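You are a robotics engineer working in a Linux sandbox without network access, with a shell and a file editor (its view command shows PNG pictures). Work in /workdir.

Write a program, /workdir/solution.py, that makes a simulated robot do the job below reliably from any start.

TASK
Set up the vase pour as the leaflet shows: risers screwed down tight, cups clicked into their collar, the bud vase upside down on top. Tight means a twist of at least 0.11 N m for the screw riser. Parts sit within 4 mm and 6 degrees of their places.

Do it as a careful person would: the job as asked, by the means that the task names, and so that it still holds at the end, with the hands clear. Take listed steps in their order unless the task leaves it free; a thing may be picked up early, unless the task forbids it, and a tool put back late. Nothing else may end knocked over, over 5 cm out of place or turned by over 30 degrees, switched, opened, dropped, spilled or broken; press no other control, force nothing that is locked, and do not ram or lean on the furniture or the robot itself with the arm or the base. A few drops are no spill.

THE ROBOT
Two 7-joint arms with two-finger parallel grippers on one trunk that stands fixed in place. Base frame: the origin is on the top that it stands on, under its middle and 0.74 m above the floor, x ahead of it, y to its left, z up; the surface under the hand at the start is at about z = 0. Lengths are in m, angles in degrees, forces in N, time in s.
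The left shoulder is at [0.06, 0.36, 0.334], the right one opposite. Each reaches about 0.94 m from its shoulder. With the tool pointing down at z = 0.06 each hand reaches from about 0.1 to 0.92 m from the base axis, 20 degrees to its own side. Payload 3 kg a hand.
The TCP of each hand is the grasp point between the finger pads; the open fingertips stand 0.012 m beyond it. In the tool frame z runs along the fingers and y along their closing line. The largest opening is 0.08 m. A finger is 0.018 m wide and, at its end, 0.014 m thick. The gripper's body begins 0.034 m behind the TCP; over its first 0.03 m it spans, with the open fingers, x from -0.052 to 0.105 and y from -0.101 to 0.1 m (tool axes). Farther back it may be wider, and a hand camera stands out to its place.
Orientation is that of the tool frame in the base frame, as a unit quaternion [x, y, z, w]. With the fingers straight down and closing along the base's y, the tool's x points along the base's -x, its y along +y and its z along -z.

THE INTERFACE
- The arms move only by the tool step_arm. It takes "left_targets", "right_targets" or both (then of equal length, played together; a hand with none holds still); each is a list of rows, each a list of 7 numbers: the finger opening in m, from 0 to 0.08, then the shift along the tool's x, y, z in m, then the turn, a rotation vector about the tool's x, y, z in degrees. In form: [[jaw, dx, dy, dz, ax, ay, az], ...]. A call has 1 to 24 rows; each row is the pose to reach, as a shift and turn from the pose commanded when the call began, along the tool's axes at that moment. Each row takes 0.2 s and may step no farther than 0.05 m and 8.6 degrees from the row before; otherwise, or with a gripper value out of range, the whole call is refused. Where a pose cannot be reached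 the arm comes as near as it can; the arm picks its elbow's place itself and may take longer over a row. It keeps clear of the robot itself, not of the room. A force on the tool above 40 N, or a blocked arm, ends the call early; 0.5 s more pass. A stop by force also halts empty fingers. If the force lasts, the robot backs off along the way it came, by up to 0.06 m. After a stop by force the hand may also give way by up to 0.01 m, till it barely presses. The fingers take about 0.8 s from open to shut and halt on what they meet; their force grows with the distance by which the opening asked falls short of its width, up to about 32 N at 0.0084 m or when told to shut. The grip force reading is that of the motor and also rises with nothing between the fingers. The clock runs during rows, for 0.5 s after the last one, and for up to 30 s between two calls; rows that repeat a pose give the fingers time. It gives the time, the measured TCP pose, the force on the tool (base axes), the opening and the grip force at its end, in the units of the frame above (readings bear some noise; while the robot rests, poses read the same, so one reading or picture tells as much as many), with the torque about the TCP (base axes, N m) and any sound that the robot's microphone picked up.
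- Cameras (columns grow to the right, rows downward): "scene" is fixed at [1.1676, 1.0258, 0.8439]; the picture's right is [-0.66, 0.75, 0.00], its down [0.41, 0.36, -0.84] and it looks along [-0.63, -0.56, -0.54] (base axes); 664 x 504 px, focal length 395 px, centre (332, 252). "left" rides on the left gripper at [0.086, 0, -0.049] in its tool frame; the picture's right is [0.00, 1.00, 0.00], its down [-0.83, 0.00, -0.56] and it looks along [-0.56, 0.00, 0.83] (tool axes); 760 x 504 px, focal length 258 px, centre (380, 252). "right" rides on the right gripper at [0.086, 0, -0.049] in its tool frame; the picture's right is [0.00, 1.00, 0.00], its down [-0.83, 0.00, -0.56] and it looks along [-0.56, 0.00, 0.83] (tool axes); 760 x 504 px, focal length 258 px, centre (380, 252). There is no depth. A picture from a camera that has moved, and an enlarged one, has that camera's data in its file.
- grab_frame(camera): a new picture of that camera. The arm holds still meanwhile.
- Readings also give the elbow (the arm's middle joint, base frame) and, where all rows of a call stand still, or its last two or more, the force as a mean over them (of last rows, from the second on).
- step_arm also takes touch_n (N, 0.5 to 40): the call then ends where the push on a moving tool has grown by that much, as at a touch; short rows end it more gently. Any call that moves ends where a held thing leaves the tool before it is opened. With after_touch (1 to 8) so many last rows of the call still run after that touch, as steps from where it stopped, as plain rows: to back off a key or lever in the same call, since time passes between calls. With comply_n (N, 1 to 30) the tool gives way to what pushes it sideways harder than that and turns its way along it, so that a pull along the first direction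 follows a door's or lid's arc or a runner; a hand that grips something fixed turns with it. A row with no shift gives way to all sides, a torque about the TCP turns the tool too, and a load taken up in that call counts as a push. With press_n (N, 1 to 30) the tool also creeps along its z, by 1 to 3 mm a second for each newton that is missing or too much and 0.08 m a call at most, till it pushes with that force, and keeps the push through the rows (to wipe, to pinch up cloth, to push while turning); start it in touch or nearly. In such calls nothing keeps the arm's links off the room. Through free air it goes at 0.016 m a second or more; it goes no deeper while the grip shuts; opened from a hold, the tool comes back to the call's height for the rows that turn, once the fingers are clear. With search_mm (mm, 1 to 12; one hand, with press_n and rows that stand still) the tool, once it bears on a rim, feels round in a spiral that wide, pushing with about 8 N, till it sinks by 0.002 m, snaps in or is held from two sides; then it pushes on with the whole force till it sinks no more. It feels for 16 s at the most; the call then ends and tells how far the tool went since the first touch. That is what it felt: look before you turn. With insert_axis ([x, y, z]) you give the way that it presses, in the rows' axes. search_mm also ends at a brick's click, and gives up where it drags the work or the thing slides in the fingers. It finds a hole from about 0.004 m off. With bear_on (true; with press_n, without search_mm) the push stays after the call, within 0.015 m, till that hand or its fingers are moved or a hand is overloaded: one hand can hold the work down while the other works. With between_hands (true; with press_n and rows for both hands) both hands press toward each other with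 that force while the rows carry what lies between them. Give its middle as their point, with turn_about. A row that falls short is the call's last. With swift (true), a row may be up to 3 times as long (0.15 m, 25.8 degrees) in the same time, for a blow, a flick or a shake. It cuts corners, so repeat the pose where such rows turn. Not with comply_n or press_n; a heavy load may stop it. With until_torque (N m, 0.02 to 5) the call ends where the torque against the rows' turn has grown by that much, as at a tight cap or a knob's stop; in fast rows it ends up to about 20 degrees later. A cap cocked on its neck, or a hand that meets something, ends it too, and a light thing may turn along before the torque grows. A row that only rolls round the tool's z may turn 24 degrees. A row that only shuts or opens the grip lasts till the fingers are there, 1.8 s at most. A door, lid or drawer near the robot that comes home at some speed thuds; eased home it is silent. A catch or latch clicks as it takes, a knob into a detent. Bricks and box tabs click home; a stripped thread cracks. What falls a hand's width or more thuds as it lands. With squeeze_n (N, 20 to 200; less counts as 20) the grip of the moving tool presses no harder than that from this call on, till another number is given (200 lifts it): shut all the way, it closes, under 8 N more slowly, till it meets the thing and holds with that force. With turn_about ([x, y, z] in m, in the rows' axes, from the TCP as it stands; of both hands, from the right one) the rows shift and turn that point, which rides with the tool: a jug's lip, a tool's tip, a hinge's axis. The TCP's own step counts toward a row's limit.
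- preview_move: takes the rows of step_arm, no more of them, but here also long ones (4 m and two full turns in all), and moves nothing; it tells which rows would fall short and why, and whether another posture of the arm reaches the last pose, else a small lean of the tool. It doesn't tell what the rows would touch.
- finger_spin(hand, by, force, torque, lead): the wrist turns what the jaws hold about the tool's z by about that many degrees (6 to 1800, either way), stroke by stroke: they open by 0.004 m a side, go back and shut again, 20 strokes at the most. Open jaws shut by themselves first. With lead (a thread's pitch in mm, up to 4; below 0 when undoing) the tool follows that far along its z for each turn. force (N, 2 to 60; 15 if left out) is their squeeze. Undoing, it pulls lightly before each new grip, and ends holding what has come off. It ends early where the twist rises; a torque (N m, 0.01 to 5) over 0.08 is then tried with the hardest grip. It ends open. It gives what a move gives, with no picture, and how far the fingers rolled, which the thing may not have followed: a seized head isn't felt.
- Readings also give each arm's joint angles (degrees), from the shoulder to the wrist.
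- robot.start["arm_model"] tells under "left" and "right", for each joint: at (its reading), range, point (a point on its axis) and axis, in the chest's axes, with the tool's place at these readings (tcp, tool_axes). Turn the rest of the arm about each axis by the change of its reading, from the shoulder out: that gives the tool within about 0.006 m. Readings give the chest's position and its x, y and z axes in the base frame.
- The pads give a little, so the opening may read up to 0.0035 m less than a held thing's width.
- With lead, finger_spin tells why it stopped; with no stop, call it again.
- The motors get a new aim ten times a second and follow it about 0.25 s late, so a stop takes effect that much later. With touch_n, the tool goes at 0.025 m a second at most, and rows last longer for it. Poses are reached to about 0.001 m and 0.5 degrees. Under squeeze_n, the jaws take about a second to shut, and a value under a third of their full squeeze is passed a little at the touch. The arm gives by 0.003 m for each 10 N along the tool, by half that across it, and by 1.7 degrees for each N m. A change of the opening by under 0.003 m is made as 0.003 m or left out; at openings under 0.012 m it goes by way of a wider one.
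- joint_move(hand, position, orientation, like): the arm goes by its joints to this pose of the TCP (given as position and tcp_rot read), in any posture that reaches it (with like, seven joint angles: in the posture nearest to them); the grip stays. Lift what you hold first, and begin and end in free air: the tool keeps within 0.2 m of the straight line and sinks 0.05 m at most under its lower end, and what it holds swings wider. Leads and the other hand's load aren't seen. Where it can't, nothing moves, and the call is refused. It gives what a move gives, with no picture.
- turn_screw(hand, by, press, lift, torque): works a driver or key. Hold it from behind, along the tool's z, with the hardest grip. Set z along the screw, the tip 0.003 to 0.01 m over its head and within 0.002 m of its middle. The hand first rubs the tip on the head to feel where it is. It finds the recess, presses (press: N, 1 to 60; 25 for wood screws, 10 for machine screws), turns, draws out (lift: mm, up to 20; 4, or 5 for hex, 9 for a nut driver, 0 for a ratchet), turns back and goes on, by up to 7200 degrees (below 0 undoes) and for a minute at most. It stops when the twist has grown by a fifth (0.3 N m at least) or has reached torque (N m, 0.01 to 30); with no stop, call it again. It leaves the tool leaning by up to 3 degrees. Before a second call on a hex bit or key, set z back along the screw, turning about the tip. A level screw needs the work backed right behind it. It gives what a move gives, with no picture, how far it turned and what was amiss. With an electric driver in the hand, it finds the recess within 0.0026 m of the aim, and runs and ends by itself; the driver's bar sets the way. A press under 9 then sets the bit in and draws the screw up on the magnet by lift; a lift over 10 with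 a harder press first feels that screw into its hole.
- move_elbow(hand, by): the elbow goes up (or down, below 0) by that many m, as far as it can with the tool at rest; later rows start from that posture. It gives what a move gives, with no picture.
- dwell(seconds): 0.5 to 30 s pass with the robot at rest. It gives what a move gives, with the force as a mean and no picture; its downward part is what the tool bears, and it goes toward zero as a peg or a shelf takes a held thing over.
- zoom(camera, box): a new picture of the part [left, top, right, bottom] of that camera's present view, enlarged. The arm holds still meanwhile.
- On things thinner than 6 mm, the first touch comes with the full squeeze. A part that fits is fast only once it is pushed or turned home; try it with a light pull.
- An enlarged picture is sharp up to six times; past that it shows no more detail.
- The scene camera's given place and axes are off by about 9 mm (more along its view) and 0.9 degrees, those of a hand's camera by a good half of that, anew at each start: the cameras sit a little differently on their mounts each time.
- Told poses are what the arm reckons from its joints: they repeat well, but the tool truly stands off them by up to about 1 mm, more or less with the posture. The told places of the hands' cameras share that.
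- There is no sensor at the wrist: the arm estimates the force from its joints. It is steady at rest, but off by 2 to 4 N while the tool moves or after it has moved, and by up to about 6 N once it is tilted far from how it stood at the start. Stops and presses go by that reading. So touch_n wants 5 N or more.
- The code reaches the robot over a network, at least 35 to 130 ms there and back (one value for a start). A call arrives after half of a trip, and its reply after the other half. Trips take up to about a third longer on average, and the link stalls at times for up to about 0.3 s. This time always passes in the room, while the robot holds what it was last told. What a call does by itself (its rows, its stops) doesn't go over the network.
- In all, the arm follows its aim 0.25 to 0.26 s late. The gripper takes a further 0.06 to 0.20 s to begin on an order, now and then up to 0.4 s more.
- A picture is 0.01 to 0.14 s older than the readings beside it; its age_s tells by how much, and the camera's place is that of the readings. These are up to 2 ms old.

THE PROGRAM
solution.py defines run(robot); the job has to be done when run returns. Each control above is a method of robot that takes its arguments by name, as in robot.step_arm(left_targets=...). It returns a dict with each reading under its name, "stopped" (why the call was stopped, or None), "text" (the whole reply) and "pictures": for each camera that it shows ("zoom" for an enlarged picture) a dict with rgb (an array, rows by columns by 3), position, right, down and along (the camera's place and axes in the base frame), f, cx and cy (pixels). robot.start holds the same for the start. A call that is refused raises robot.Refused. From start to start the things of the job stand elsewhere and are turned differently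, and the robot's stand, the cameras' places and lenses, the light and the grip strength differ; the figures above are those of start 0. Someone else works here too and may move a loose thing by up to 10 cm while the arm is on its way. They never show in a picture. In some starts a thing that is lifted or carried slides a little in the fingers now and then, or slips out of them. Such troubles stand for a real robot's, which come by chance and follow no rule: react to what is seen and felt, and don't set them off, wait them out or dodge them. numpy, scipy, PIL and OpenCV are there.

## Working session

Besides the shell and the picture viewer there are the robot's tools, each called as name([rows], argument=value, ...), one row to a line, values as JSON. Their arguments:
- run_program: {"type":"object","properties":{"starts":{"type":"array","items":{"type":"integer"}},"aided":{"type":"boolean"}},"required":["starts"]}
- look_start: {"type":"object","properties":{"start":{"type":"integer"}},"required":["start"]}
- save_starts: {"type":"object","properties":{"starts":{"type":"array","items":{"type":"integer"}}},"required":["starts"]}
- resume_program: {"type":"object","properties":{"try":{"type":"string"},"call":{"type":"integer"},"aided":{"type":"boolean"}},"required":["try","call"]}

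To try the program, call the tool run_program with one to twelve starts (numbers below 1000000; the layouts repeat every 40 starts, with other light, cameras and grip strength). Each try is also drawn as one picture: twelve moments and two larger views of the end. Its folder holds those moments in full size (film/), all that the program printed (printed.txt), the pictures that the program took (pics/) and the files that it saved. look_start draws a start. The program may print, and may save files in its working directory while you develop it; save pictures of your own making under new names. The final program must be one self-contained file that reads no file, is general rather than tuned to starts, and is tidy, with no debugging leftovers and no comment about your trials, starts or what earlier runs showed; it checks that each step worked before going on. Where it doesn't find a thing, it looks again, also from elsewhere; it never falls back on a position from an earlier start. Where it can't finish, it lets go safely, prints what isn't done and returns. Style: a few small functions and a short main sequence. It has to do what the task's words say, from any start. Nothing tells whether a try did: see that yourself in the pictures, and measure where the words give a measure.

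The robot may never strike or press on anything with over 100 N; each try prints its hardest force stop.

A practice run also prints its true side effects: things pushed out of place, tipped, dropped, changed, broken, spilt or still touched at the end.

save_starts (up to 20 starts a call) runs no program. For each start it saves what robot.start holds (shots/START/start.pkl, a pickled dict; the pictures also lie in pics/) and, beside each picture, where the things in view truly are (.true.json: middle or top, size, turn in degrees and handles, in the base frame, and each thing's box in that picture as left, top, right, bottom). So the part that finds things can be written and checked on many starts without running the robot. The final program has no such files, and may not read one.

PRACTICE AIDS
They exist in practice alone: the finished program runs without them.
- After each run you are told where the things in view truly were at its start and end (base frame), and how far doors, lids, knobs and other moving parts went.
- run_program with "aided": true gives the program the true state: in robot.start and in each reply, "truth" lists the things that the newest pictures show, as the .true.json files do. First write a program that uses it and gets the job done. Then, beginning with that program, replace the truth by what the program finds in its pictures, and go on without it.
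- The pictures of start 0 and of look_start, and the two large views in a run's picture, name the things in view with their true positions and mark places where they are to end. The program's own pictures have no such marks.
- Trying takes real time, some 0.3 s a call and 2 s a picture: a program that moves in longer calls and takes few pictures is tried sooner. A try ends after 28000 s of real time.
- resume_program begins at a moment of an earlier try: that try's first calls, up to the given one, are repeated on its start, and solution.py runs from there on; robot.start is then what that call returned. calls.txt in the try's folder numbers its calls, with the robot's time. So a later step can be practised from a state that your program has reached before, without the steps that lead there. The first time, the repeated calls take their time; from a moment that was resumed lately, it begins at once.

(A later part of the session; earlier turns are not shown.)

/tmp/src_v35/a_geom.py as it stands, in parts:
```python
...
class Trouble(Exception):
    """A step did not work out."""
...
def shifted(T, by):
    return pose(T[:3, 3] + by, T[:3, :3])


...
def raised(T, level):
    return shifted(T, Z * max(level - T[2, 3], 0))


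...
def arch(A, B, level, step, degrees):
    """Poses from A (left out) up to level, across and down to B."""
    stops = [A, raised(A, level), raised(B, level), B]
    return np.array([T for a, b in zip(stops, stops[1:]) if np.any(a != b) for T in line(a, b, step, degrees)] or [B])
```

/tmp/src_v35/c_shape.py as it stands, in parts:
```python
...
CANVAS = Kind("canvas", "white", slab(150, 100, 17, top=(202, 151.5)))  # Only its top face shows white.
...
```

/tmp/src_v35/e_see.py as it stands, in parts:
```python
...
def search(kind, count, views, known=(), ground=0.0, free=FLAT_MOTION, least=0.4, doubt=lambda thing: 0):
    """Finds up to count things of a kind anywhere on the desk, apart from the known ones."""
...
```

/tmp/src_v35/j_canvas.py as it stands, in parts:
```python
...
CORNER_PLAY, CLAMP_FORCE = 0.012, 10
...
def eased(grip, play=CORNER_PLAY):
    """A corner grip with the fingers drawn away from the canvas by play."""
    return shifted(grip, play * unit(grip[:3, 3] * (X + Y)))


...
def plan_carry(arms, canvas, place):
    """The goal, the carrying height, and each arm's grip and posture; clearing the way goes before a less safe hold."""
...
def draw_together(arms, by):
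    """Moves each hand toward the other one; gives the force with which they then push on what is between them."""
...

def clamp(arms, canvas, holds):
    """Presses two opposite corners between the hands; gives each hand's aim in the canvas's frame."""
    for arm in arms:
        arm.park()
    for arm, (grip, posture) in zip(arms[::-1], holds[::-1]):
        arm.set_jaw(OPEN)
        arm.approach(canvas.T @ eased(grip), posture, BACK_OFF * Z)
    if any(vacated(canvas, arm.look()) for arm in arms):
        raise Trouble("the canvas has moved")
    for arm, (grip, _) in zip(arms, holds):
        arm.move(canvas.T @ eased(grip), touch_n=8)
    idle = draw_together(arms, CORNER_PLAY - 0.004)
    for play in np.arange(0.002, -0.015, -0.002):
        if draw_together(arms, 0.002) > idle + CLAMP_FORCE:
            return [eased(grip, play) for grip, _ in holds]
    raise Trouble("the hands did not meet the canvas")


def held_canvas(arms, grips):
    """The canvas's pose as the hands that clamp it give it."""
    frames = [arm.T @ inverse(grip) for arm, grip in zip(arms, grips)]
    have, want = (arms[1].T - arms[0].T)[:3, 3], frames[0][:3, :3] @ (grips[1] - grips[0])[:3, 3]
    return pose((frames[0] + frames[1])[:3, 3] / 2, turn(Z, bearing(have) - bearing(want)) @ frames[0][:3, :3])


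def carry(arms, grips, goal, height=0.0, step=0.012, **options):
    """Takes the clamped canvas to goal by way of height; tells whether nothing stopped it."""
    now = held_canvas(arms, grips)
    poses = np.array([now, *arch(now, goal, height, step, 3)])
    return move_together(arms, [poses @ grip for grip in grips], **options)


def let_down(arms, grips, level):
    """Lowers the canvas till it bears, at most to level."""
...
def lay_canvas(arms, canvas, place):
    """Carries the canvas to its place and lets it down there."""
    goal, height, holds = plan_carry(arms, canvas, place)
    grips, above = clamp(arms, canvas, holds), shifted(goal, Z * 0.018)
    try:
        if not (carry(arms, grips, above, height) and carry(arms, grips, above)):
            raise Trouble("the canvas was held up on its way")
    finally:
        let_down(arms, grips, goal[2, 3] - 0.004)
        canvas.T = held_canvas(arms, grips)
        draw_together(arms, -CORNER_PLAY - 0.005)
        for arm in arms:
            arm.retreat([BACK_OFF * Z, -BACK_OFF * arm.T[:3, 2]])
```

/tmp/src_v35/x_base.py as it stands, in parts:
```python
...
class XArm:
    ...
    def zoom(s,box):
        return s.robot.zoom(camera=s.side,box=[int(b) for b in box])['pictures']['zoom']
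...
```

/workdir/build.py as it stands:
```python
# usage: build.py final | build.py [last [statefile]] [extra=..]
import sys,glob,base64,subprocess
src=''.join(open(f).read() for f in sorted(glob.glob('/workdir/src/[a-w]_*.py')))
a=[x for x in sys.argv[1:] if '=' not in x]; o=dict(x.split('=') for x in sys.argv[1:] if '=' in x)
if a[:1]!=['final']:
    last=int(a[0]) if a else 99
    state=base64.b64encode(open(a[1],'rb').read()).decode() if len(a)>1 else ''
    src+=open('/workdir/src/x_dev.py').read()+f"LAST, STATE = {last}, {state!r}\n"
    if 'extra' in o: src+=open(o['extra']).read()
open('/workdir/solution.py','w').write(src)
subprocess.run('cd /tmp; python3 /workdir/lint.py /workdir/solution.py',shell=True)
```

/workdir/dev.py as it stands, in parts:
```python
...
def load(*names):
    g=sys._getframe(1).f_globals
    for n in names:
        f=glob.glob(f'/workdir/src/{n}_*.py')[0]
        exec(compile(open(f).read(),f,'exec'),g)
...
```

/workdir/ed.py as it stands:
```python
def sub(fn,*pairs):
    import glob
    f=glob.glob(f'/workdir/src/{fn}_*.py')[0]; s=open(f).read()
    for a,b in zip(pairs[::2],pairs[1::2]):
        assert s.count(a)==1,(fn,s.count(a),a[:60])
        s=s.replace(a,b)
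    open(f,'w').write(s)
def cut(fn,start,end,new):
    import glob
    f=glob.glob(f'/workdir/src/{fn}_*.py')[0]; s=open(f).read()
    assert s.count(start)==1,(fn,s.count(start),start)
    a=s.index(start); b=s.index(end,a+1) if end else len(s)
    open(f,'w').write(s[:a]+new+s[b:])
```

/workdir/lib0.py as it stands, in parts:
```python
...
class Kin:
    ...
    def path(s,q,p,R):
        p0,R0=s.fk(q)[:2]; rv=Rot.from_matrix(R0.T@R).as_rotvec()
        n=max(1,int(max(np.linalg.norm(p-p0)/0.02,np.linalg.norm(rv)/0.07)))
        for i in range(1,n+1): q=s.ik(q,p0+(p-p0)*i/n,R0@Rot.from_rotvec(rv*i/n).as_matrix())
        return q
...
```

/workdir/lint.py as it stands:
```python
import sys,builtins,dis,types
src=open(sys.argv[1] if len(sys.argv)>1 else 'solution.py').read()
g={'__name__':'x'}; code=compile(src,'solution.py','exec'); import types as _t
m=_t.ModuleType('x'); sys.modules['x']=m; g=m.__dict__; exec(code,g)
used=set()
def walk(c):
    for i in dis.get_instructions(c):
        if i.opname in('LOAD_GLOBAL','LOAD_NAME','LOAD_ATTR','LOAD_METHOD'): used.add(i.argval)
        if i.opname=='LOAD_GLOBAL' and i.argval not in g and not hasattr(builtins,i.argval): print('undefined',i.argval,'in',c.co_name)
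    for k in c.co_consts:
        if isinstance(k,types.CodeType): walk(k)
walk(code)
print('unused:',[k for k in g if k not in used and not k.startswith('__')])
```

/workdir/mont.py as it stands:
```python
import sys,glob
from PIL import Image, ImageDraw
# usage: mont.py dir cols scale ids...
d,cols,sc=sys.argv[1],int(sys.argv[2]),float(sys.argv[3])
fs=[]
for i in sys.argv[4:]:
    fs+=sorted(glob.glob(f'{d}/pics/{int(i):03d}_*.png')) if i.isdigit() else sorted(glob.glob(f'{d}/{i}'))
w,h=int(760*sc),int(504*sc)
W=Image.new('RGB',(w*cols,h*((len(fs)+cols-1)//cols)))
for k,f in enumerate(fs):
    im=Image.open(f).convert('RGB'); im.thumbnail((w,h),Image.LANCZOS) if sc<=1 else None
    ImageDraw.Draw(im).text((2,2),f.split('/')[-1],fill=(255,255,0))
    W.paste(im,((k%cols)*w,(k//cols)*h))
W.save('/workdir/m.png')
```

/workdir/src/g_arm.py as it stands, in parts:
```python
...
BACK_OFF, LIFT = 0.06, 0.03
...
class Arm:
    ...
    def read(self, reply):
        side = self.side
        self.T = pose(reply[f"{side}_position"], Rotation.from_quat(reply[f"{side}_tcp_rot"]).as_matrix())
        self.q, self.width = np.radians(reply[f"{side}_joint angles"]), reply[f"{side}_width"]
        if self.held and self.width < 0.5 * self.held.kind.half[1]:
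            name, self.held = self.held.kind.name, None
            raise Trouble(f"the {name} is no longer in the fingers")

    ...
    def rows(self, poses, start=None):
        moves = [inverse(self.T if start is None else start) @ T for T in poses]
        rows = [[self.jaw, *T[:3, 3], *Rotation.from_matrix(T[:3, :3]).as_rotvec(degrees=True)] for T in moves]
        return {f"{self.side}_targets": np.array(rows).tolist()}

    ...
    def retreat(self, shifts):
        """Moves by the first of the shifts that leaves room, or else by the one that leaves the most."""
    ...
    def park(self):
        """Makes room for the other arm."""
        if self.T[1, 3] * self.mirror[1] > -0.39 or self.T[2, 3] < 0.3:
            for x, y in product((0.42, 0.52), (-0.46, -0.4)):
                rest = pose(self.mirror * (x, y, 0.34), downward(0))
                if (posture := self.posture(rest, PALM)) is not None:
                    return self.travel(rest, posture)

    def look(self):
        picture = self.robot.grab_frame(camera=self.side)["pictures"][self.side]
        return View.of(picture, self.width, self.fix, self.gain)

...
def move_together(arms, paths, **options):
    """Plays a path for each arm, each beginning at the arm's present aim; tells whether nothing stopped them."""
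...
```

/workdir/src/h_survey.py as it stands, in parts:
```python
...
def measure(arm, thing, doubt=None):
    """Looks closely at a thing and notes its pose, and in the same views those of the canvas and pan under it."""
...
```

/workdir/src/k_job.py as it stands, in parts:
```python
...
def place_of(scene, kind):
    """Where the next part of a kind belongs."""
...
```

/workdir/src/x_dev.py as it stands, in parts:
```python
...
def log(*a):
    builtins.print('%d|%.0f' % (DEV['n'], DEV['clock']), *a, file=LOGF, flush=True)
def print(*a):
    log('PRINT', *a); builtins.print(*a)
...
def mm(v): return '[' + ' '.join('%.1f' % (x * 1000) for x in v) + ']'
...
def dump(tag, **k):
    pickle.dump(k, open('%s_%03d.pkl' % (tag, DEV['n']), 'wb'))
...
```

```bash
cd /workdir; awk -F'|' '$1>=281 && $1<=322' runs/042_start134/log.txt | cut -c1-175; awk -F'|' '$1>=150 && $1<=180' runs/042_start134/log.txt | cut -c1-175; ls runs/042_start134/pics | grep png | tail -32 | tr '\n' ' '
```

```text
281|1556 refit canvas [641.1 252.8 44.5] tilt 0.0 yaw -88.1 | err [1.1 -0.2 -0.5] tilt 0 yaw 92.0 sup 0.96 moved [0.1 -0.2 0.3]
281|1556 carry 0.09 turn 87 [('[589.9 172.0 34.7]', 15, -0.26), ('[692.3 333.7 35.5]', 10, -0.17)]
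282|1563    joint_move  l [606.7 424.3 325.9] w80.0 F[2.1, -0.3, -1.2]  
283|1564    joint_move  l [420.4 459.5 339.5] w80.0 F[1.5, -0.4, 0.5]  
284|1567    joint_move  l [583.1 428.0 257.5] w80.0 F[0.7, -1.0, -0.9]  
285|1570    joint_move  l [698.4 343.6 95.3] w80.0 F[1.1, -0.1, 0.4]  
286|1572    joint_move  r [629.0 -210.5 277.4] w80.0 F[0.8, -2.2, 2.0]  
287|1574    joint_move  r [582.9 160.6 94.8] w80.0 F[0.0, -1.3, 1.6]  
290|1578    step_arm {'touch_n': 8} r [584.2 163.7 34.3] w80.0 F[0.4, -1.4, 2.2]  
291|1581    step_arm {'touch_n': 8} l [698.4 344.6 36.1] w80.0 F[1.7, -0.4, 0.2]  
292|1583    step_arm  r [588.7 170.3 34.9] w80.0 F[1.0, -2.0, 1.0] l [694.4 337.6 36.1] w80.0 F[0.4, 0.4, 0.3]  
293|1584    dwell {'seconds': 0.5}  
294|1585    step_arm  r [589.7 171.6 34.9] w80.0 F[0.6, -2.0, 0.2] l [693.2 336.1 35.7] w80.0 F[-0.2, 0.7, 0.9]  
295|1586    dwell {'seconds': 0.5}  
296|1587    step_arm  r [590.2 173.0 34.5] w80.0 F[-0.9, -3.9, 1.0] l [692.8 335.3 35.6] w80.0 F[1.3, 3.1, 0.5]  
297|1588    dwell {'seconds': 0.5}  
298|1589    step_arm  r [591.4 174.8 34.9] w80.0 F[1.2, -5.0, -0.7] l [691.0 332.9 35.3] w80.0 F[0.2, 2.4, 0.5]  
299|1590    dwell {'seconds': 0.5}  
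300|1591    step_arm  r [592.3 176.7 35.4] w80.0 F[0.2, -5.0, -0.3] l [690.7 330.2 35.2] w80.0 F[0.3, 2.2, -1.0]  
301|1592    dwell {'seconds': 0.5}  
302|1593    step_arm  r [593.2 178.0 34.0] w80.0 F[-2.2, -6.8, -0.9] l [689.6 330.7 35.5] w80.0 F[2.6, 4.6, -1.1]  
303|1594    dwell {'seconds': 0.5}  
304|1595    step_arm  r [594.3 178.9 34.0] w80.0 F[-2.3, -8.0, -0.5] l [689.0 330.9 35.6] w80.0 F[2.8, 6.9, -1.2]  
305|1596    dwell {'seconds': 0.5}  
306|1597    step_arm  r [595.3 179.6 33.6] w80.0 F[-2.9, -11.2, -0.5] l [688.2 329.6 36.4] w80.0 F[3.6, 9.4, -0.4]  
307|1598    dwell {'seconds': 0.5}  
308|1599    step_arm  r [596.3 180.1 32.9] w80.0 F[-4.2, -12.9, 0.1] l [687.4 329.6 36.4] w80.0 F[5.0, 11.7, 0.8]  
309|1600    dwell {'seconds': 0.5}  
310|1606    step_arm  r [639.9 -25.4 80.4] w80.0 F[4.4, -5.9, -0.7] l [559.2 126.7 79.6] w80.0 F[-3.4, 2.8, -0.6]  
311|1608    step_arm  r [650.5 -90.8 65.0] w80.0 F[6.9, -2.5, 2.1] l [509.8 7.7 63.9] w80.0 F[-4.0, 0.1, -2.6]  
312|1609    step_arm  r [657.2 -90.1 65.2] w80.0 F[7.0, -2.9, 0.8] l [516.6 8.8 62.9] w80.0 F[-4.4, 1.2, -1.3]  
313|1610    step_arm {'touch_n': 5} r [657.1 -90.3 61.3] w80.0 F[5.6, -3.7, 0.3] l [516.1 8.4 58.1] w80.0 F[-3.3, 0.7, -1.0] ["stopped in row 5 (left hand): the force on the t
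314|1612    step_arm {'touch_n': 5} r [657.7 -91.1 62.2] w80.0 F[5.4, -4.3, 0.2] l [516.5 8.3 57.1] w80.0 F[-2.8, 0.9, -1.0] ["stopped in row 3 (left hand): the force on the t
315|1614    step_arm  r [669.1 -99.1 61.4] w80.0 F[2.0, -1.1, 0.5] l [505.6 17.6 57.6] w80.0 F[1.7, -2.2, -0.1]  
316|1615    dwell {'seconds': 0.5}  
317|1616    step_arm  r [669.6 -99.6 121.2] w80.0 F[1.1, -1.9, 0.2]  
318|1618    step_arm  l [505.4 17.6 116.6] w80.0 F[0.4, 0.3, -0.5]  
318|1618 laid canvas [587.1 -41.3 68.7] tilt 0.6 yaw -0.9 | err [-52.9 -294.3 23.7] tilt 0 yaw 92.0 place [586.8 -41.2 56.0]
319|1620    joint_move  l [419.7 460.5 340.3] w80.0 F[2.0, -0.9, -0.6]  
320|1624    joint_move  r [656.2 -194.3 235.6] w80.0 F[2.3, -4.4, 0.1]  
322|1627    joint_move  r [593.1 125.8 235.8] w80.0 F[1.0, -1.8, 0.6]  
150|1348    joint_move  l [541.2 297.5 233.3] w80.0 F[0.8, 0.3, -0.9]  
151|1350    joint_move  l [496.3 20.0 107.8] w80.0 F[0.4, 0.1, 0.5]  
152|1353    joint_move  r [594.6 -330.8 236.7] w80.0 F[2.3, -2.5, -1.0]  
153|1354    joint_move  r [674.8 -102.0 107.0] w80.0 F[2.5, -3.0, 0.9]  
156|1358    step_arm {'touch_n': 8} r [675.5 -102.2 47.9] w80.0 F[2.5, -3.1, 0.5]  
157|1361    step_arm {'touch_n': 8} l [497.8 19.5 47.2] w80.0 F[1.4, -1.0, -0.6]  
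158|1362    step_arm  r [669.0 -97.7 47.6] w80.0 F[2.0, -2.1, 0.8] l [504.0 15.1 47.0] w80.0 F[0.2, -1.9, -0.9]  
159|1363    dwell {'seconds': 0.5}  
160|1364    step_arm  r [667.3 -97.1 47.2] w80.0 F[1.9, -1.7, 0.5] l [506.1 13.7 46.9] w80.0 F[0.0, -1.5, -0.5]  
161|1366    dwell {'seconds': 0.5}  
162|1366    step_arm  r [665.5 -95.6 47.6] w80.0 F[2.7, -1.8, 0.1] l [507.6 12.8 46.9] w80.0 F[0.0, -0.9, -0.4]  
163|1368    dwell {'seconds': 0.5}  
164|1368    step_arm  r [665.2 -95.5 47.8] w80.0 F[7.0, -2.8, -0.3] l [508.0 11.5 47.1] w80.0 F[-4.2, -0.1, -0.8]  
165|1370    dwell {'seconds': 0.5}  
166|1370    step_arm  r [665.5 -95.5 48.3] w80.0 F[10.7, -5.2, -0.3] l [508.4 11.5 46.8] w80.0 F[-7.4, 1.9, -0.6]  
167|1372    dwell {'seconds': 0.5}  
168|1372    step_arm  r [665.4 -95.7 48.7] w80.0 F[13.4, -6.2, 0.3] l [508.5 11.3 46.7] w80.0 F[-10.4, 5.8, 0.8]  
169|1374    dwell {'seconds': 0.5}  
170|1379    step_arm  r [612.8 70.8 81.0] w80.0 F[1.5, -12.6, 0.2] l [634.4 259.5 80.8] w80.0 F[-0.1, 10.2, -0.7]  
171|1382    step_arm  r [587.4 174.1 51.8] w80.0 F[-4.7, -10.7, -0.6] l [690.8 333.8 54.7] w80.0 F[8.0, 8.5, 0.2]  
172|1383    step_arm  r [585.7 174.0 50.8] w80.0 F[-4.3, -11.3, -1.1] l [692.2 331.9 55.1] w80.0 F[7.4, 11.0, -0.3]  
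173|1386    step_arm {'touch_n': 5} r [585.5 173.7 34.1] w80.0 F[0.6, -4.2, 0.9] l [692.1 332.4 37.3] w80.0 F[2.9, 1.9, -1.9] ["stopped in row 11 (right hand): the force on th
174|1387    step_arm {'touch_n': 5} r [585.5 173.9 29.3] w80.0 F[1.5, -2.8, 0.7] l [692.1 331.9 32.2] w80.0 F[2.3, 1.2, -0.4]  
175|1390    step_arm  r [576.6 160.1 28.5] w80.0 F[2.0, -1.7, -0.8] l [701.5 345.6 32.8] w80.0 F[1.8, 0.1, -0.9]  
176|1391    dwell {'seconds': 0.5}  
177|1392    step_arm  r [576.9 159.8 88.4] w80.0 F[1.1, -1.3, -0.8]  
178|1394    step_arm  l [700.8 345.4 92.9] w80.0 F[3.5, -1.2, -1.2]  
178|1394 laid canvas [639.2 252.6 39.5] tilt 0.2 yaw -89.8 | err [52.2 294.6 -17.5] tilt 0 yaw -180.0 place [639.2 252.2 43.7]
179|1397    joint_move  l [575.0 433.9 221.2] w80.0 F[1.2, -0.1, -0.4]  
180|1398    joint_move  l [420.5 459.5 340.1] w80.0 F[1.2, -0.4, -1.8]  
578_right.png 580_right.png 584_left.png 586_left.png 589_right.png 591_right.png 594_right.png 597_right.png 599_right.png 604_right.png 612_right.png 614_right.png 618_left.png 620_left.png 627_right.png 628_left.png 661_right.png 663_right.png 665_right.png 667_right.png 669_right.png 671_right.png 673_right.png 675_right.png 682_right.png 685_right.png 687_right.png 692_right.png 702_right.png 705_right.png 719_right.png 721_right.png 
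```

```bash
cd /workdir; python3 mont.py runs/042_start134 3 0.6 618 620 627 628 665 667
```

```text
(no output)
```

View /workdir/m.png

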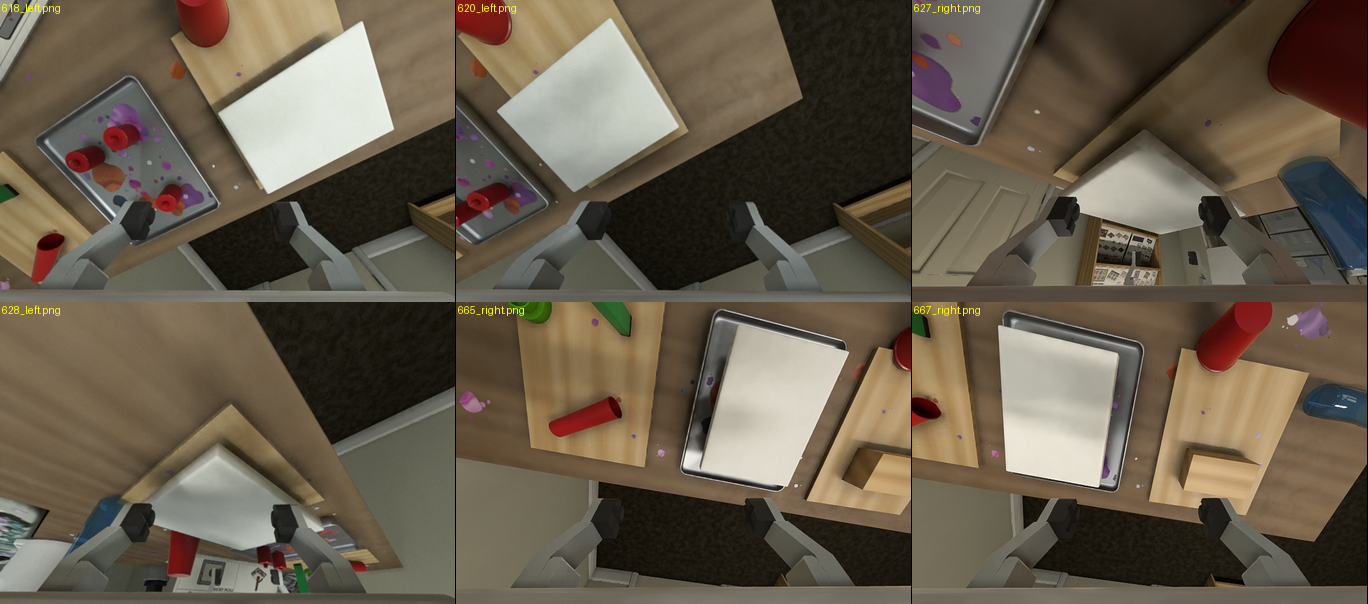

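```bash
cd /workdir; cat > t67.py <<'EOF'
import glob,re,numpy as np
num=lambda s:np.array([float(x) for x in s.replace(',',' ').split()])
for f in sorted(glob.glob('runs/*/log.txt')):
    L=open(f).read().split('\n')
    for i,l in enumerate(L):
        m=re.search(r"carry ([\d.]+) turn (\S+) \[\('\[(.*?)\]', (\d+), \S+\), \('\[(.*?)\]', (\d+),",l)
        if not m: continue
        a,b=num(m[3]),num(m[5]); nom=np.linalg.norm((a-b)[:2]); rows=[]; laid=None; nd=0; done=False; F=[]
        for k in L[i+1:i+90]:
            if 'laid' in k: laid=k; break
            if 'PRINT' in k: laid=k; break
            t=re.search(r"r \[(.*?)\] w\S+ F\[(.*?)\] l \[(.*?)\] w\S+ F\[(.*?)\]",k)
            if t:
                r,l_=num(t[1]),num(t[3]); u=(l_-r)/np.linalg.norm(l_-r); rows.append((np.linalg.norm((r-l_)[:2])-nom,(num(t[4])-num(t[2]))@u/2,(r[2]+l_[2]-a[2]-b[2])/2))
        n=next((j for j,x in enumerate(rows) if abs(x[2])>4),len(rows))
        z=re.search(r"laid canvas \[(.*?)\].*place \[(.*?)\]",laid or '')
        if n: print(f[5:-8],m[4],m[6],'steps',n,'span %.1f F %.0f'%rows[n-1][:2],'| carried',' '.join('%.0f/%.0f'%x[:2] for x in rows[n:n+3]),'| early %.0f'%(num(z[1])[2]-num(z[2])[2]) if z else (laid or '')[-50:])
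EOF
python3 t67.py | tail -75
```

```text
022_start2 15 15 steps 1 span 12.6 F 17 | carried   the fingers did not close on the canvas's corners
022_start2 15 15 steps 1 span 11.6 F 15 | carried   the fingers did not close on the canvas's corners
022_start3 5 15 steps 1 span 12.1 F 15 | carried   the fingers did not close on the canvas's corners
022_start5 15 15 steps 1 span 13.3 F 17 | carried   the fingers did not close on the canvas's corners
022_start5 25 15 steps 1 span 8.5 F 2 | carried   the fingers did not close on the canvas's corners
022_start5 15 15 steps 1 span 13.3 F 15 | carried   the fingers did not close on the canvas's corners
022_start5 15 15 steps 1 span 12.8 F 15 | carried   the fingers did not close on the canvas's corners
022_start6 15 15 steps 1 span 16.8 F 19 | carried   the fingers did not close on the canvas's corners
022_start6 15 15 steps 1 span 16.3 F 19 | carried   the fingers did not close on the canvas's corners
022_start6 15 15 steps 1 span 17.0 F 18 | carried   the fingers did not close on the canvas's corners
022_start6 5 15 steps 1 span 15.0 F 15 | carried   the fingers did not close on the canvas's corners
022_start6 5 15 steps 1 span 15.6 F 16 | carried   the fingers did not close on the canvas's corners
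023_start1 5 25 steps 10 span -10.8 F 13 | carried -11/4 -12/4 -12/4 PRINT Setback: the canvas did not get to its place
023_start2 15 15 steps 6 span -1.6 F 13 | carried -1/2 0/4 24/-1 PRINT Setback: the canvas did not get to its place
023_start2 5 15 steps 6 span 0.0 F 14 | carried 3/3 3/7 3/7 | early 8
023_start2 15 15 steps 6 span -0.3 F 12 | carried -1/11 -1/11 -0/12 | early 6
023_start2 15 15 steps 6 span 1.3 F 13 | carried 1/12 1/12 1/13 | early -5
023_start7 15 15 steps 11 span -2.8 F 11 | carried  7 PRINT Setback: the hands did not meet the canvas
023_start7 15 15 steps 6 span -1.5 F 12 | carried -2/9 -2/9 -2/9 | early -5
023_start9 15 15 steps 6 span -1.2 F 12 | carried 2/2 3/2 27/0 PRINT Setback: the canvas did not get to its place
024_start1 5 15 steps 5 span -0.1 F 12 | carried -0/12 -1/9 -1/11 
024_start11 5 25 steps 5 span 0.1 F 10 | carried -1/9 -0/8 -0/8 
024_start9 15 15 steps 5 span 0.1 F 13 | carried -0/10 -1/10 -1/10 
025_start0 15 15 steps 6 span -1.4 F 14 | carried -1/13 -1/15 -1/14 | early -4
025_start3 15 25 steps 5 span -0.1 F 13 | carried -0/11 -1/9 -1/9 | early 7
025_start4 25 15 steps 5 span -0.6 F 12 | carried -1/11 -1/10 -1/9 | early -3
025_start6 5 25 steps 6 span -1.5 F 15 | carried -2/12 -4/13 -4/13 | early -3
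027_start10 5 25 steps 6 span -1.6 F 13 | carried -3/13 -4/8 -5/7 | early -4
027_start11 5 25 steps 6 span -0.8 F 14 | carried -1/13 -1/11 -1/12 | early -3
027_start13 15 15 steps 6 span -0.9 F 15 | carried -1/13 -2/13 -2/12 | early -4
027_start15 15 25 steps 6 span -1.4 F 13 | carried -2/11 -2/11 -2/11 | early -3
027_start6 5 25 steps 6 span -1.8 F 15 | carried -4/11 -4/12 -4/11 | early -3
027_start8 15 25 steps 6 span -2.2 F 15 | carried -4/7 -5/9 -4/10 | early -3
028_start1 5 15 steps 5 span -0.1 F 14 | carried -0/12 -1/7 -0/8 | early -3
028_start10 5 25 steps 6 span -1.7 F 14 | carried -3/13 -4/10 -4/9 | early -4
028_start12 15 25 steps 5 span -0.4 F 10 | carried -1/8 -1/8 -1/7 | early -4
028_start14 15 15 steps 6 span -1.5 F 14 | carried -1/10 -2/12 -2/11 | early -4
028_start16 5 15 steps 5 span -0.0 F 13 | carried -0/10 -0/10 -1/11 | early -3
028_start17 15 25 steps 5 span -0.1 F 13 | carried -1/10 -1/10 -1/9 | early -3
028_start18 25 15 steps 6 span -2.8 F 11 | carried -4/8 -4/7 -4/8 | early -3
028_start19 25 15 steps 6 span -2.2 F 12 | carried -3/13 -3/11 -3/12 | early -4
028_start2 15 15 steps 6 span -0.6 F 15 | carried -1/12 -2/11 -1/11 | early -4
028_start5 15 15 steps 6 span -0.5 F 15 | carried -1/14 -1/14 -1/14 | early -4
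028_start7 15 25 steps 5 span -0.7 F 13 | carried -1/9 -2/8 -2/9 | early -4
028_start9 15 25 steps 6 span -1.2 F 14 | carried -2/9 -4/8 -4/8 | early -4
029_start40 15 15 steps 6 span -1.5 F 16 | carried -2/11 -2/13 -2/14 | early -4
029_start43 15 25 steps 5 span -0.7 F 11 | carried -1/10 -1/9 -1/11 | early -4
029_start44 25 15 steps 5 span -0.7 F 12 | carried -1/11 -1/10 -2/10 | early -4
029_start46 5 25 steps 5 span -0.6 F 10 | carried -3/6 -3/5 -4/5 | early -3
029_start47 15 25 steps 5 span -0.2 F 14 | carried -0/11 -0/10 -1/10 | early -4
029_start48 15 25 steps 6 span -2.7 F 14 | carried -5/8 -12/0 -12/2 | early -4
029_start51 5 25 steps 5 span -1.0 F 14 | carried -1/12 -1/10 -1/11 | early 0
029_start52 15 25 steps 6 span -2.6 F 13 | carried -3/11 -3/10 -3/10 | early -3
029_start53 25 15 steps 5 span -0.4 F 11 | carried -2/7 -4/4 -3/3 | early -4
029_start55 15 25 steps 6 span -1.5 F 13 | carried -2/12 -2/11 -3/11 | early -4
029_start56 5 15 steps 5 span 0.1 F 12 | carried 0/12 0/12 0/13 | early -4
029_start59 25 15 steps 6 span -0.9 F 12 | carried -1/13 -1/12 -2/12 | early -4
030_start48 15 25 steps 5 span -1.3 F 12 | carried -2/9 -3/8 -4/6 | early -3
031_start48 15 15 steps 5 span -0.6 F 13 | carried -1/6 -2/8 -4/6 
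031_start48 10 10 steps 5 span 0.1 F 13 | carried -1/11 -1/11 -1/10 
031_start48 15 15 steps 7 span -1.7 F 22 | carried -3/15 -3/13 -12/6 
032_start81 10 10 steps 6 span -0.7 F 13 | carried -1/12 -1/11 -1/12 | early -3
032_start83 15 10 steps 5 span 0.1 F 10 | carried -0/10 -0/7 -0/8 | early -2
032_start84 20 15 steps 6 span -1.0 F 16 | carried -1/13 -2/11 -2/12 | early -4
032_start86 10 10 steps 6 span -1.4 F 14 | carried -2/12 -2/11 -2/12 | early -3
032_start87 15 10 steps 5 span -0.8 F 9 | carried -1/6 -1/6 -1/6 | early -3
032_start88 15 10 steps 5 span -0.2 F 15 | carried -1/10 -1/9 -0/9 | early -4
032_start89 15 10 steps 5 span -1.2 F 13 | carried -1/9 -1/10 -1/10 | early -4
032_start91 10 10 steps 6 span 0.1 F 12 | carried -0/14 -0/15 -0/14 | early -4
032_start92 10 10 steps 6 span -0.5 F 17 | carried -1/14 -1/15 -1/15 | early -4
032_start93 10 10 steps 5 span -0.3 F 12 | carried -0/8 -1/8 -1/7 | early -4
032_start97 10 10 steps 5 span -0.8 F 11 | carried -1/9 -1/8 -1/9 | early -4
032_start98 15 10 steps 5 span -0.6 F 12 | carried -1/10 -1/9 -1/10 | early -3
042_start134 10 10 steps 6 span -1.5 F 13 | carried -2/11 -1/12 -1/13 | early -4
042_start134 15 10 steps 9 span -16.3 F 13 | carried -19/6 -20/5 -19/6 | early 13
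```

```bash
cd /workdir; cat > /tmp/e.py <<'EOF'
import sys; sys.path.insert(0,'/workdir')
from ed import *
sub('j','''def clamp(arms, canvas, holds):''','''def has_tipped(arms, holds):
    """Whether the hands are closer together than the corners of a canvas that lies square between them."""
    return np.linalg.norm((holds[0][0] - holds[1][0])[:3, 3]) - np.linalg.norm((arms[0].T - arms[1].T)[:3, 3]) > 0.007


def clamp(arms, canvas, holds):''',
'''        if draw_together(arms, 0.002) > idle + CLAMP_FORCE:
            return''','''        if draw_together(arms, 0.002) > idle + CLAMP_FORCE or has_tipped(arms, holds):
            return''',
'''    """Carries the canvas to its place and lets it down there."""
    goal, height, holds = plan_carry(arms, canvas, place)
    grips, above = clamp(arms, canvas, holds), shifted(goal, Z * 0.018)
    try:
        if not (carry(arms, grips, above, height) and carry(arms, grips, above)):
            raise Trouble("the canvas was held up on its way")
    finally:
        let_down(arms, grips, goal[2, 3] - 0.004)
''','''    """Carries the canvas to its place and lets it down there; if it does not lift squarely, it is put back."""
    goal, height, holds = plan_carry(arms, canvas, place)
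    grips, rest = clamp(arms, canvas, holds), canvas.T
    try:
        if has_tipped(arms, holds) or not carry(arms, grips, raised(rest, height)) or has_tipped(arms, holds):
            raise Trouble("the canvas does not sit square between the hands")
        rest = goal
        if not all(carry(arms, grips, shifted(goal, Z * 0.018), level) for level in (height, 0)):
            raise Trouble("the canvas was held up on its way")
    finally:
        let_down(arms, grips, rest[2, 3] - 0.004)
''')
EOF
python3 /tmp/e.py; sed -n '/^def clamp/,/^def held_canvas/p' src/j_canvas.py; ls runs/042_start134/*.pkl | tr '\n' ' '; grep -n "grab_frame" runs/042_start134/calls.txt | sed -n '/^57[0-9]:/p' 
```

```text
def clamp(arms, canvas, holds):
    """Presses two opposite corners between the hands; gives each hand's aim in the canvas's frame."""
    for arm in arms:
        arm.park()
    for arm, (grip, posture) in zip(arms[::-1], holds[::-1]):
        arm.set_jaw(OPEN)
        arm.approach(canvas.T @ eased(grip), posture, BACK_OFF * Z)
    if any(vacated(canvas, arm.look()) for arm in arms):
        raise Trouble("the canvas has moved")
    for arm, (grip, _) in zip(arms, holds):
        arm.move(canvas.T @ eased(grip), touch_n=8)
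    idle = draw_together(arms, CORNER_PLAY - 0.004)
    for play in np.arange(0.002, -0.015, -0.002):
        if draw_together(arms, 0.002) > idle + CLAMP_FORCE or has_tipped(arms, holds):
            return [eased(grip, play) for grip, _ in holds]
    raise Trouble("the hands did not meet the canvas")


def held_canvas(arms, grips):
runs/042_start134/held_050.pkl runs/042_start134/held_053.pkl runs/042_start134/held_083.pkl runs/042_start134/held_086.pkl runs/042_start134/held_116.pkl runs/042_start134/held_119.pkl runs/042_start134/held_215.pkl runs/042_start134/held_261.pkl runs/042_start134/held_265.pkl runs/042_start134/held_347.pkl runs/042_start134/held_352.pkl runs/042_start134/state_5_call327.pkl runs/042_start134/state_6_call380.pkl runs/042_start134/state_s_call142.pkl runs/042_start134/state_s_call189.pkl runs/042_start134/state_s_call237.pkl runs/042_start134/state_s_call24.pkl 571:571 1546.3 s grab_frame
575:575 1554.3 s grab_frame
577:577 1556.6 s grab_frame
```

```bash
cd /workdir; cat > /tmp/e.py <<'EOF'
import sys; sys.path.insert(0,'/workdir')
from ed import *
sub('j','''            return [eased(grip, play) for grip, _ in holds]
    raise Trouble("the hands did not meet the canvas")
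''','''            break
    return [eased(grip, play) for grip, _ in holds]
''')
import pickle,numpy as np
st=pickle.load(open('runs/042_start134/state_s_call237.pkl','rb'))
for n,T,h in st['loose']:
    if n=='level': T[:3,3]=(0.494,-0.274,0.06)
pickle.dump(st,open('/tmp/st134b.pkl','wb'))
EOF
python3 /tmp/e.py; sed -n 562,570p runs/042_start134/calls.txt | cut -c1-80; python3 build.py 5 /tmp/st134b.pkl
```

```text
562 1533.2 s step_arm
563 1536.1 s step_arm
564 1537.2 s step_arm
565 1538.3 s step_arm
566 1539.7 s step_arm
567 1541.1 s step_arm
568 1543.6 s joint_move
569 1543.6 s grab_frame
570 1546.3 s joint_move
unused: []
```

resume_program(try="042_start134", call=567, aided=true)

```text
start 134: the program ran to its end; ended at 1623 s after 51 calls; force stops 0; side effects: none; picture: runs/043_start134/film.png
truly, at the start (base frame, m): drip pan middle [0.591, -0.036, 0.014], turned 0.0 degrees; white canvas middle [0.638, 0.252, 0.045], turned 91.0 degrees; pocket level middle [0.698, -0.222, 0.023], turned 157.0 degrees; wide cup middle [0.448, 0.195, 0.047], turned -146.0 degrees; bud vase middle [0.479, 0.356, 0.061], turned -46.0 degrees; screw riser middle [0.625, -0.367, 0.026], turned 176.0 degrees; screw riser middle [0.631, -0.298, 0.026], turned 120.0 degrees; screw riser middle [0.629, -0.437, 0.026], turned 125.0 degrees; screw riser middle [0.534, -0.312, 0.026], turned -111.0 degrees; cup collar middle [0.491, -0.413, 0.022], turned -17.0 degrees; slim cup middle [0.497, -0.221, 0.026], turned 165.0 degrees; parts board middle [0.58, -0.33, 0.005], turned 90.0 degrees; parts board middle [0.588, 0.251, 0.025], turned 91.0 degrees; leaflet middle [0.26, -0.137, 0.133], turned 103.0 degrees; paint-stained t-shirt middle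 [0.34, -0.585, 0.054], its own corners (two of the hem, then the upper outer ends) [[0.319, -0.679, 0.002], [0.323, -0.642, 0.001], [0.418, -0.683, 0.021], [0.356, -0.68, 0.002]], the middle of its top edge [0.339, -0.536, 0.099], 12% lying open
truly, at the end (base frame, m): drip pan middle [0.587, -0.042, 0.014], turned -1.0 degrees; white canvas middle [0.586, -0.04, 0.057], turned 179.0 degrees; pocket level middle [0.495, -0.274, 0.059], turned -33.0 degrees; wide cup middle [0.436, 0.19, 0.045], turned -147.0 degrees; bud vase middle [0.481, 0.42, 0.028], turned 0.0 degrees; screw riser middle [0.524, -0.002, 0.035], turned -166.0 degrees; screw riser middle [0.523, -0.079, 0.035], turned -109.0 degrees; cup collar middle [0.491, -0.413, 0.022], turned -17.0 degrees; slim cup middle [0.646, -0.326, 0.026], turned -151.0 degrees; parts board middle [0.59, 0.241, 0.025], turned 92.0 degrees; leaflet middle [0.26, -0.137, 0.133], turned 103.0 degrees
```

```bash
cd /workdir; cut -c1-175 runs/043_start134/log.txt | grep -v dwell | sed -n 5,50p; python3 t67.py | tail -1; ls runs/043_start134/film
```

```text
5|1548 pan pan [586.8 -41.3 10.0] tilt 0.0 yaw -0.8 | err [-0.2 0.7 -0.0] tilt 0 yaw -1.0
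6|1551    joint_move  r [584.9 -218.6 341.2] w80.0 F[1.6, -3.3, -0.3]  
7|1554    joint_move  r [420.7 -459.9 339.8] w80.0 F[2.1, -2.9, 0.2]  
8|1556    joint_move  l [664.3 123.3 195.0] w80.0 F[1.2, -0.1, -1.3]  
10|1558    joint_move  l [708.3 367.2 194.8] w80.0 F[0.3, 0.6, -1.5]  
11|1558 refit canvas [641.3 253.0 44.4] tilt 0.0 yaw -88.1 | err [1.3 -0.0 -0.6] tilt 0 yaw 92.0 sup 0.94 moved [0.1 0.2 0.4]
11|1558 carry 0.09 turn 87 [('[590.1 172.1 35.3]', 10, -0.17), ('[692.4 333.8 35.3]', 10, -0.17)]
12|1564    joint_move  l [420.3 460.3 339.5] w80.0 F[2.5, -1.2, -0.5]  
13|1566    joint_move  l [575.8 433.9 227.0] w80.0 F[0.2, -1.1, -1.5]  
14|1568    joint_move  l [699.4 343.9 95.2] w80.0 F[0.9, -0.7, -0.1]  
15|1571    joint_move  r [628.7 -213.6 271.3] w80.0 F[1.4, -1.7, 1.2]  
16|1573    joint_move  r [582.4 161.6 95.2] w80.0 F[1.4, -1.7, 1.7]  
19|1576    step_arm {'touch_n': 8} r [585.1 162.0 35.2] w80.0 F[2.5, -0.9, 2.3]  
20|1579    step_arm {'touch_n': 8} l [698.3 343.5 35.6] w80.0 F[-0.4, -0.7, -1.5]  
21|1581    step_arm  r [589.2 168.9 35.5] w80.0 F[1.4, -1.6, 1.6] l [694.2 337.4 35.1] w80.0 F[1.6, -0.7, -0.2]  
23|1583    step_arm  r [590.2 170.1 35.3] w80.0 F[1.4, -1.5, 1.5] l [693.8 335.3 35.3] w80.0 F[0.5, -0.7, 0.0]  
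25|1585    step_arm  r [590.9 171.8 35.1] w80.0 F[0.2, -2.9, 1.3] l [693.2 334.6 35.1] w80.0 F[1.8, 1.2, -0.2]  
27|1587    step_arm  r [592.3 172.9 34.8] w80.0 F[0.3, -6.4, 1.6] l [692.0 333.8 35.6] w80.0 F[1.3, 2.9, 0.3]  
29|1589    step_arm  r [593.1 173.0 34.3] w80.0 F[-0.9, -9.4, 1.6] l [691.3 333.3 35.6] w80.0 F[2.3, 6.4, 0.7]  
31|1591    step_arm  r [594.0 173.4 34.3] w80.0 F[-4.0, -13.3, 1.7] l [690.9 334.0 36.8] w80.0 F[4.8, 10.4, -0.3]  
33|1593    step_arm  r [590.2 174.0 79.0] w80.0 F[-3.6, -12.3, 0.2] l [690.5 332.1 82.4] w80.0 F[4.7, 9.3, -1.6]  
34|1599    step_arm  r [646.5 -48.9 81.3] w80.0 F[7.2, -6.8, 0.5] l [541.8 104.1 79.9] w80.0 F[-4.2, 4.0, -1.7]  
35|1601    step_arm  r [655.1 -94.1 64.7] w80.0 F[8.9, -4.5, 0.2] l [503.5 13.2 63.4] w80.0 F[-6.7, 1.1, -1.2]  
36|1602    step_arm  r [662.6 -95.3 66.2] w80.0 F[6.8, -4.5, -0.3] l [510.6 11.4 65.4] w80.0 F[-5.0, 0.8, -0.9]  
37|1605    step_arm {'touch_n': 5} r [660.6 -94.1 41.9] w80.0 F[-0.1, -2.8, -0.6] l [514.2 11.3 42.8] w80.0 F[0.1, -1.2, -0.2]  
38|1607    step_arm  r [674.7 -103.3 42.1] w80.0 F[0.9, -1.0, 0.3] l [500.4 21.6 43.2] w80.0 F[-0.4, -0.9, -0.7]  
40|1610    step_arm  r [674.3 -104.7 101.6] w80.0 F[1.7, -1.7, 0.2]  
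41|1611    step_arm  l [500.2 21.4 103.0] w80.0 F[1.4, 1.2, -1.4]  
41|1611 laid canvas [587.4 -41.4 51.4] tilt 0.4 yaw -1.5 | err [-52.6 -294.4 6.4] tilt 0 yaw 92.0 place [586.8 -41.3 56.0]
42|1613    joint_move  l [420.4 460.4 340.0] w80.0 F[2.1, -0.8, -1.9]  
43|1614    step_arm  r [674.2 -104.4 110.3] w80.0 F[1.8, -2.5, -0.1]  
44|1617    joint_move  r [704.4 -161.3 235.2] w80.0 F[3.0, -1.1, 0.3]  
46|1619    joint_move  r [533.6 118.8 235.4] w80.0 F[2.7, -1.8, -0.5]  
47|1619 pan pan [587.2 -41.4 10.0] tilt 0.0 yaw -0.9 | err [0.2 0.6 -0.0] tilt 0 yaw -1.0
48|1621    joint_move  r [689.7 -121.4 203.5] w80.0 F[3.4, -2.1, -1.3]  
50|1623    joint_move  r [564.3 87.0 202.7] w80.0 F[2.9, -3.0, 0.6]  
51|1623 refit canvas [584.9 -39.6 56.1] tilt 0.0 yaw -0.9 | err [-1.1 0.4 -0.9] tilt 0 yaw 179.0 sup 0.87 moved [-2.5 1.8 4.7]
51|1623 END cpu 6
043_start134 10 10 steps 6 span -3.8 F 12 | carried -4/11 -6/8 -6/8 | early -5
00_1121s.png
01_1181s.png
02_1181s.png
03_1244s.png
04_1313s.png
05_1382s.png
06_1382s.png
07_1455s.png
08_1533s.png
09_1613s.png
10_1613s.png
11_1623s.png
```

```bash
cd /workdir; cat > xc4.py <<'EOF'
_carry = carry
def peek(arms, tag):
    r = arms[0].robot.zoom(camera='scene', box=[300, 170, 560, 400])
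    t = [t for t in r['truth'] if t['name'] in ('white canvas', 'parts board', 'bud vase') and t['centre'][1] > -0.2]
    log('PEEK', tag, [(x['name'][:5], mm(x['centre']), x['tilt'], x['yaw']) for x in t], 'span %.1f' % (np.linalg.norm((arms[0].T - arms[1].T)[:3, 3]) * 1000))
def carry(arms, grips, goal, height=0.0, step=0.012, **options):
    if options: return _carry(arms, grips, goal, height, step, **options)
    now = held_canvas(arms, grips)
    poses = np.array([now, *arch(now, goal, height, step, 3)])
    peek(arms, 'before')
    for k in range(0, len(poses) - 1, 6):
        move_together(arms, [poses[k:k + 7] @ grip for grip in grips]); peek(arms, k)
    return True
EOF
python3 build.py 5 /tmp/st134b.pkl extra=xc4.py
```

```text
unused: []
```

resume_program(try="042_start134", call=567, aided=true)

```text
start 134: the program ran to its end; ended at 1628 s after 64 calls; force stops 0; side effects: none; picture: runs/044_start134/film.png
truly, at the start (base frame, m): drip pan middle [0.591, -0.036, 0.014], turned 0.0 degrees; white canvas middle [0.638, 0.252, 0.045], turned 91.0 degrees; pocket level middle [0.698, -0.222, 0.023], turned 157.0 degrees; wide cup middle [0.448, 0.195, 0.047], turned -146.0 degrees; bud vase middle [0.479, 0.356, 0.061], turned -46.0 degrees; screw riser middle [0.625, -0.367, 0.026], turned 176.0 degrees; screw riser middle [0.631, -0.298, 0.026], turned 120.0 degrees; screw riser middle [0.629, -0.437, 0.026], turned 125.0 degrees; screw riser middle [0.534, -0.312, 0.026], turned -111.0 degrees; cup collar middle [0.491, -0.413, 0.022], turned -17.0 degrees; slim cup middle [0.497, -0.221, 0.026], turned 165.0 degrees; parts board middle [0.58, -0.33, 0.005], turned 90.0 degrees; parts board middle [0.588, 0.251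, 0.025], turned 91.0 degrees; leaflet middle [0.26, -0.137, 0.133], turned 103.0 degrees; paint-stained t-shirt middle [0.34, -0.585, 0.054], its own corners (two of the hem, then the upper outer ends) [[0.319, -0.679, 0.002], [0.323, -0.642, 0.001], [0.418, -0.683, 0.021], [0.356, -0.68, 0.002]], the middle of its top edge [0.339, -0.536, 0.099], 12% lying open
truly, at the end (base frame, m): drip pan middle [0.587, -0.042, 0.014], turned -1.0 degrees; white canvas middle [0.587, -0.041, 0.057], turned 180.0 degrees; pocket level middle [0.495, -0.274, 0.059], turned -33.0 degrees; wide cup middle [0.448, 0.195, 0.047], turned -146.0 degrees; bud vase middle [0.479, 0.356, 0.061], turned -46.0 degrees; screw riser middle [0.651, -0.081, 0.035], turned 147.0 degrees; screw riser middle [0.524, -0.002, 0.035], turned -166.0 degrees; screw riser middle [0.523, -0.079, 0.035], turned -109.0 degrees; cup collar middle [0.491, -0.413, 0.022], turned -17.0 degrees; slim cup middle [0.646, -0.326, 0.026], turned -151.0 degrees; parts board middle [0.588, 0.251, 0.025], turned 91.0 degrees; leaflet middle [0.26, -0.137, 0.133], turned 103.0 degrees
```

```bash
cd /workdir; grep "PEEK\|carry\|PRINT" runs/044_start134/log.txt | cut -c1-220; ls runs/044_start134/pics | grep png | tr '\n' ' '
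```

```text
11|1558 carry 0.09 turn 87 [('[590.0 172.2 35.3]', 10, -0.17), ('[692.4 333.9 35.3]', 10, -0.17)]
31|1593 PEEK before [('white', '[642.0 254.0 45.0]', 0, 93.0), ('bud v', '[479.0 356.0 61.0]', 0, -46.0), ('parts', '[588.0 251.0 25.0]', 0, 91.0)] span 191.3
33|1594 PEEK 0 [('white', '[641.0 253.0 90.0]', 1, 93.0), ('bud v', '[479.0 356.0 61.0]', 0, -46.0), ('parts', '[588.0 251.0 25.0]', 0, 91.0)] span 191.0
34|1594 PEEK before [('white', '[641.0 253.0 90.0]', 1, 93.0), ('bud v', '[479.0 356.0 61.0]', 0, -46.0), ('parts', '[588.0 251.0 25.0]', 0, 91.0)] span 191.0
36|1596 PEEK 0 [('white', '[632.0 204.0 91.0]', 0, 108.0), ('bud v', '[479.0 356.0 61.0]', 0, -46.0), ('parts', '[588.0 251.0 25.0]', 0, 91.0)] span 190.7
38|1598 PEEK 6 [('white', '[621.0 144.0 91.0]', 0, 125.0), ('bud v', '[479.0 356.0 61.0]', 0, -46.0), ('parts', '[588.0 251.0 25.0]', 0, 91.0)] span 190.3
40|1600 PEEK 12 [('white', '[609.0 86.0 91.0]', 1, 142.0), ('bud v', '[479.0 356.0 61.0]', 0, -46.0), ('parts', '[588.0 251.0 25.0]', 0, 91.0)] span 189.9
42|1602 PEEK 18 [('white', '[597.0 27.0 91.0]', 1, 160.0), ('bud v', '[479.0 356.0 61.0]', 0, -46.0), ('parts', '[588.0 251.0 25.0]', 0, 91.0)] span 189.7
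44|1604 PEEK 24 [('white', '[586.0 -32.0 90.0]', 1, 177.0), ('bud v', '[479.0 356.0 61.0]', 0, -46.0), ('parts', '[588.0 251.0 25.0]', 0, 91.0)] span 189.7
46|1605 PEEK 30 [('white', '[584.0 -42.0 74.0]', 1, 180.0), ('bud v', '[479.0 356.0 61.0]', 0, -46.0), ('parts', '[588.0 251.0 25.0]', 0, 91.0)] span 189.9
47|1605 PEEK before [('white', '[584.0 -42.0 74.0]', 1, 180.0), ('bud v', '[479.0 356.0 61.0]', 0, -46.0), ('parts', '[588.0 251.0 25.0]', 0, 91.0)] span 189.9
49|1606 PEEK 0 [('white', '[587.0 -41.0 75.0]', 1, 179.0), ('bud v', '[479.0 356.0 61.0]', 0, -46.0), ('parts', '[588.0 251.0 25.0]', 0, 91.0)] span 190.0
616_right.png 618_right.png 622_left.png 624_left.png 630_right.png 631_left.png 644_zoom.png 646_zoom.png 647_zoom.png 649_zoom.png 651_zoom.png 653_zoom.png 655_zoom.png 657_zoom.png 659_zoom.png 660_zoom.png 662_zoom.png 671_right.png 674_right.png 676_right.png 678_right.png 
```

```bash
cd /workdir; cat >> xc4.py <<'EOF'
_dt = draw_together
def draw_together(arms, by):
    f = _dt(arms, by); peek(arms, 'F %.1f' % f); return f
_cl = clamp
def clamp(arms, canvas, holds):
    g = _cl(arms, canvas, holds); _carry(arms, g, raised(canvas.T, 0.09)); peek(arms, 'lifted'); [a.look() for a in arms]
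    let_down(arms, g, canvas.T[2, 3] - 0.004); _dt(arms, -0.017); peek(arms, 'released')
    for arm in arms: arm.retreat([BACK_OFF * Z])
    DEV['k'] += 1
    if DEV['k'] > 4: raise Enough
    measure(arms[1] if arms[0].park() is None else 0, canvas)
    return clamp(arms, canvas, plan_carry(arms, canvas, place_of(arms[0].scene, CANVAS))[2])
EOF
python3 build.py 5 /tmp/st134b.pkl extra=xc4.py
```

```text
unused: []
```

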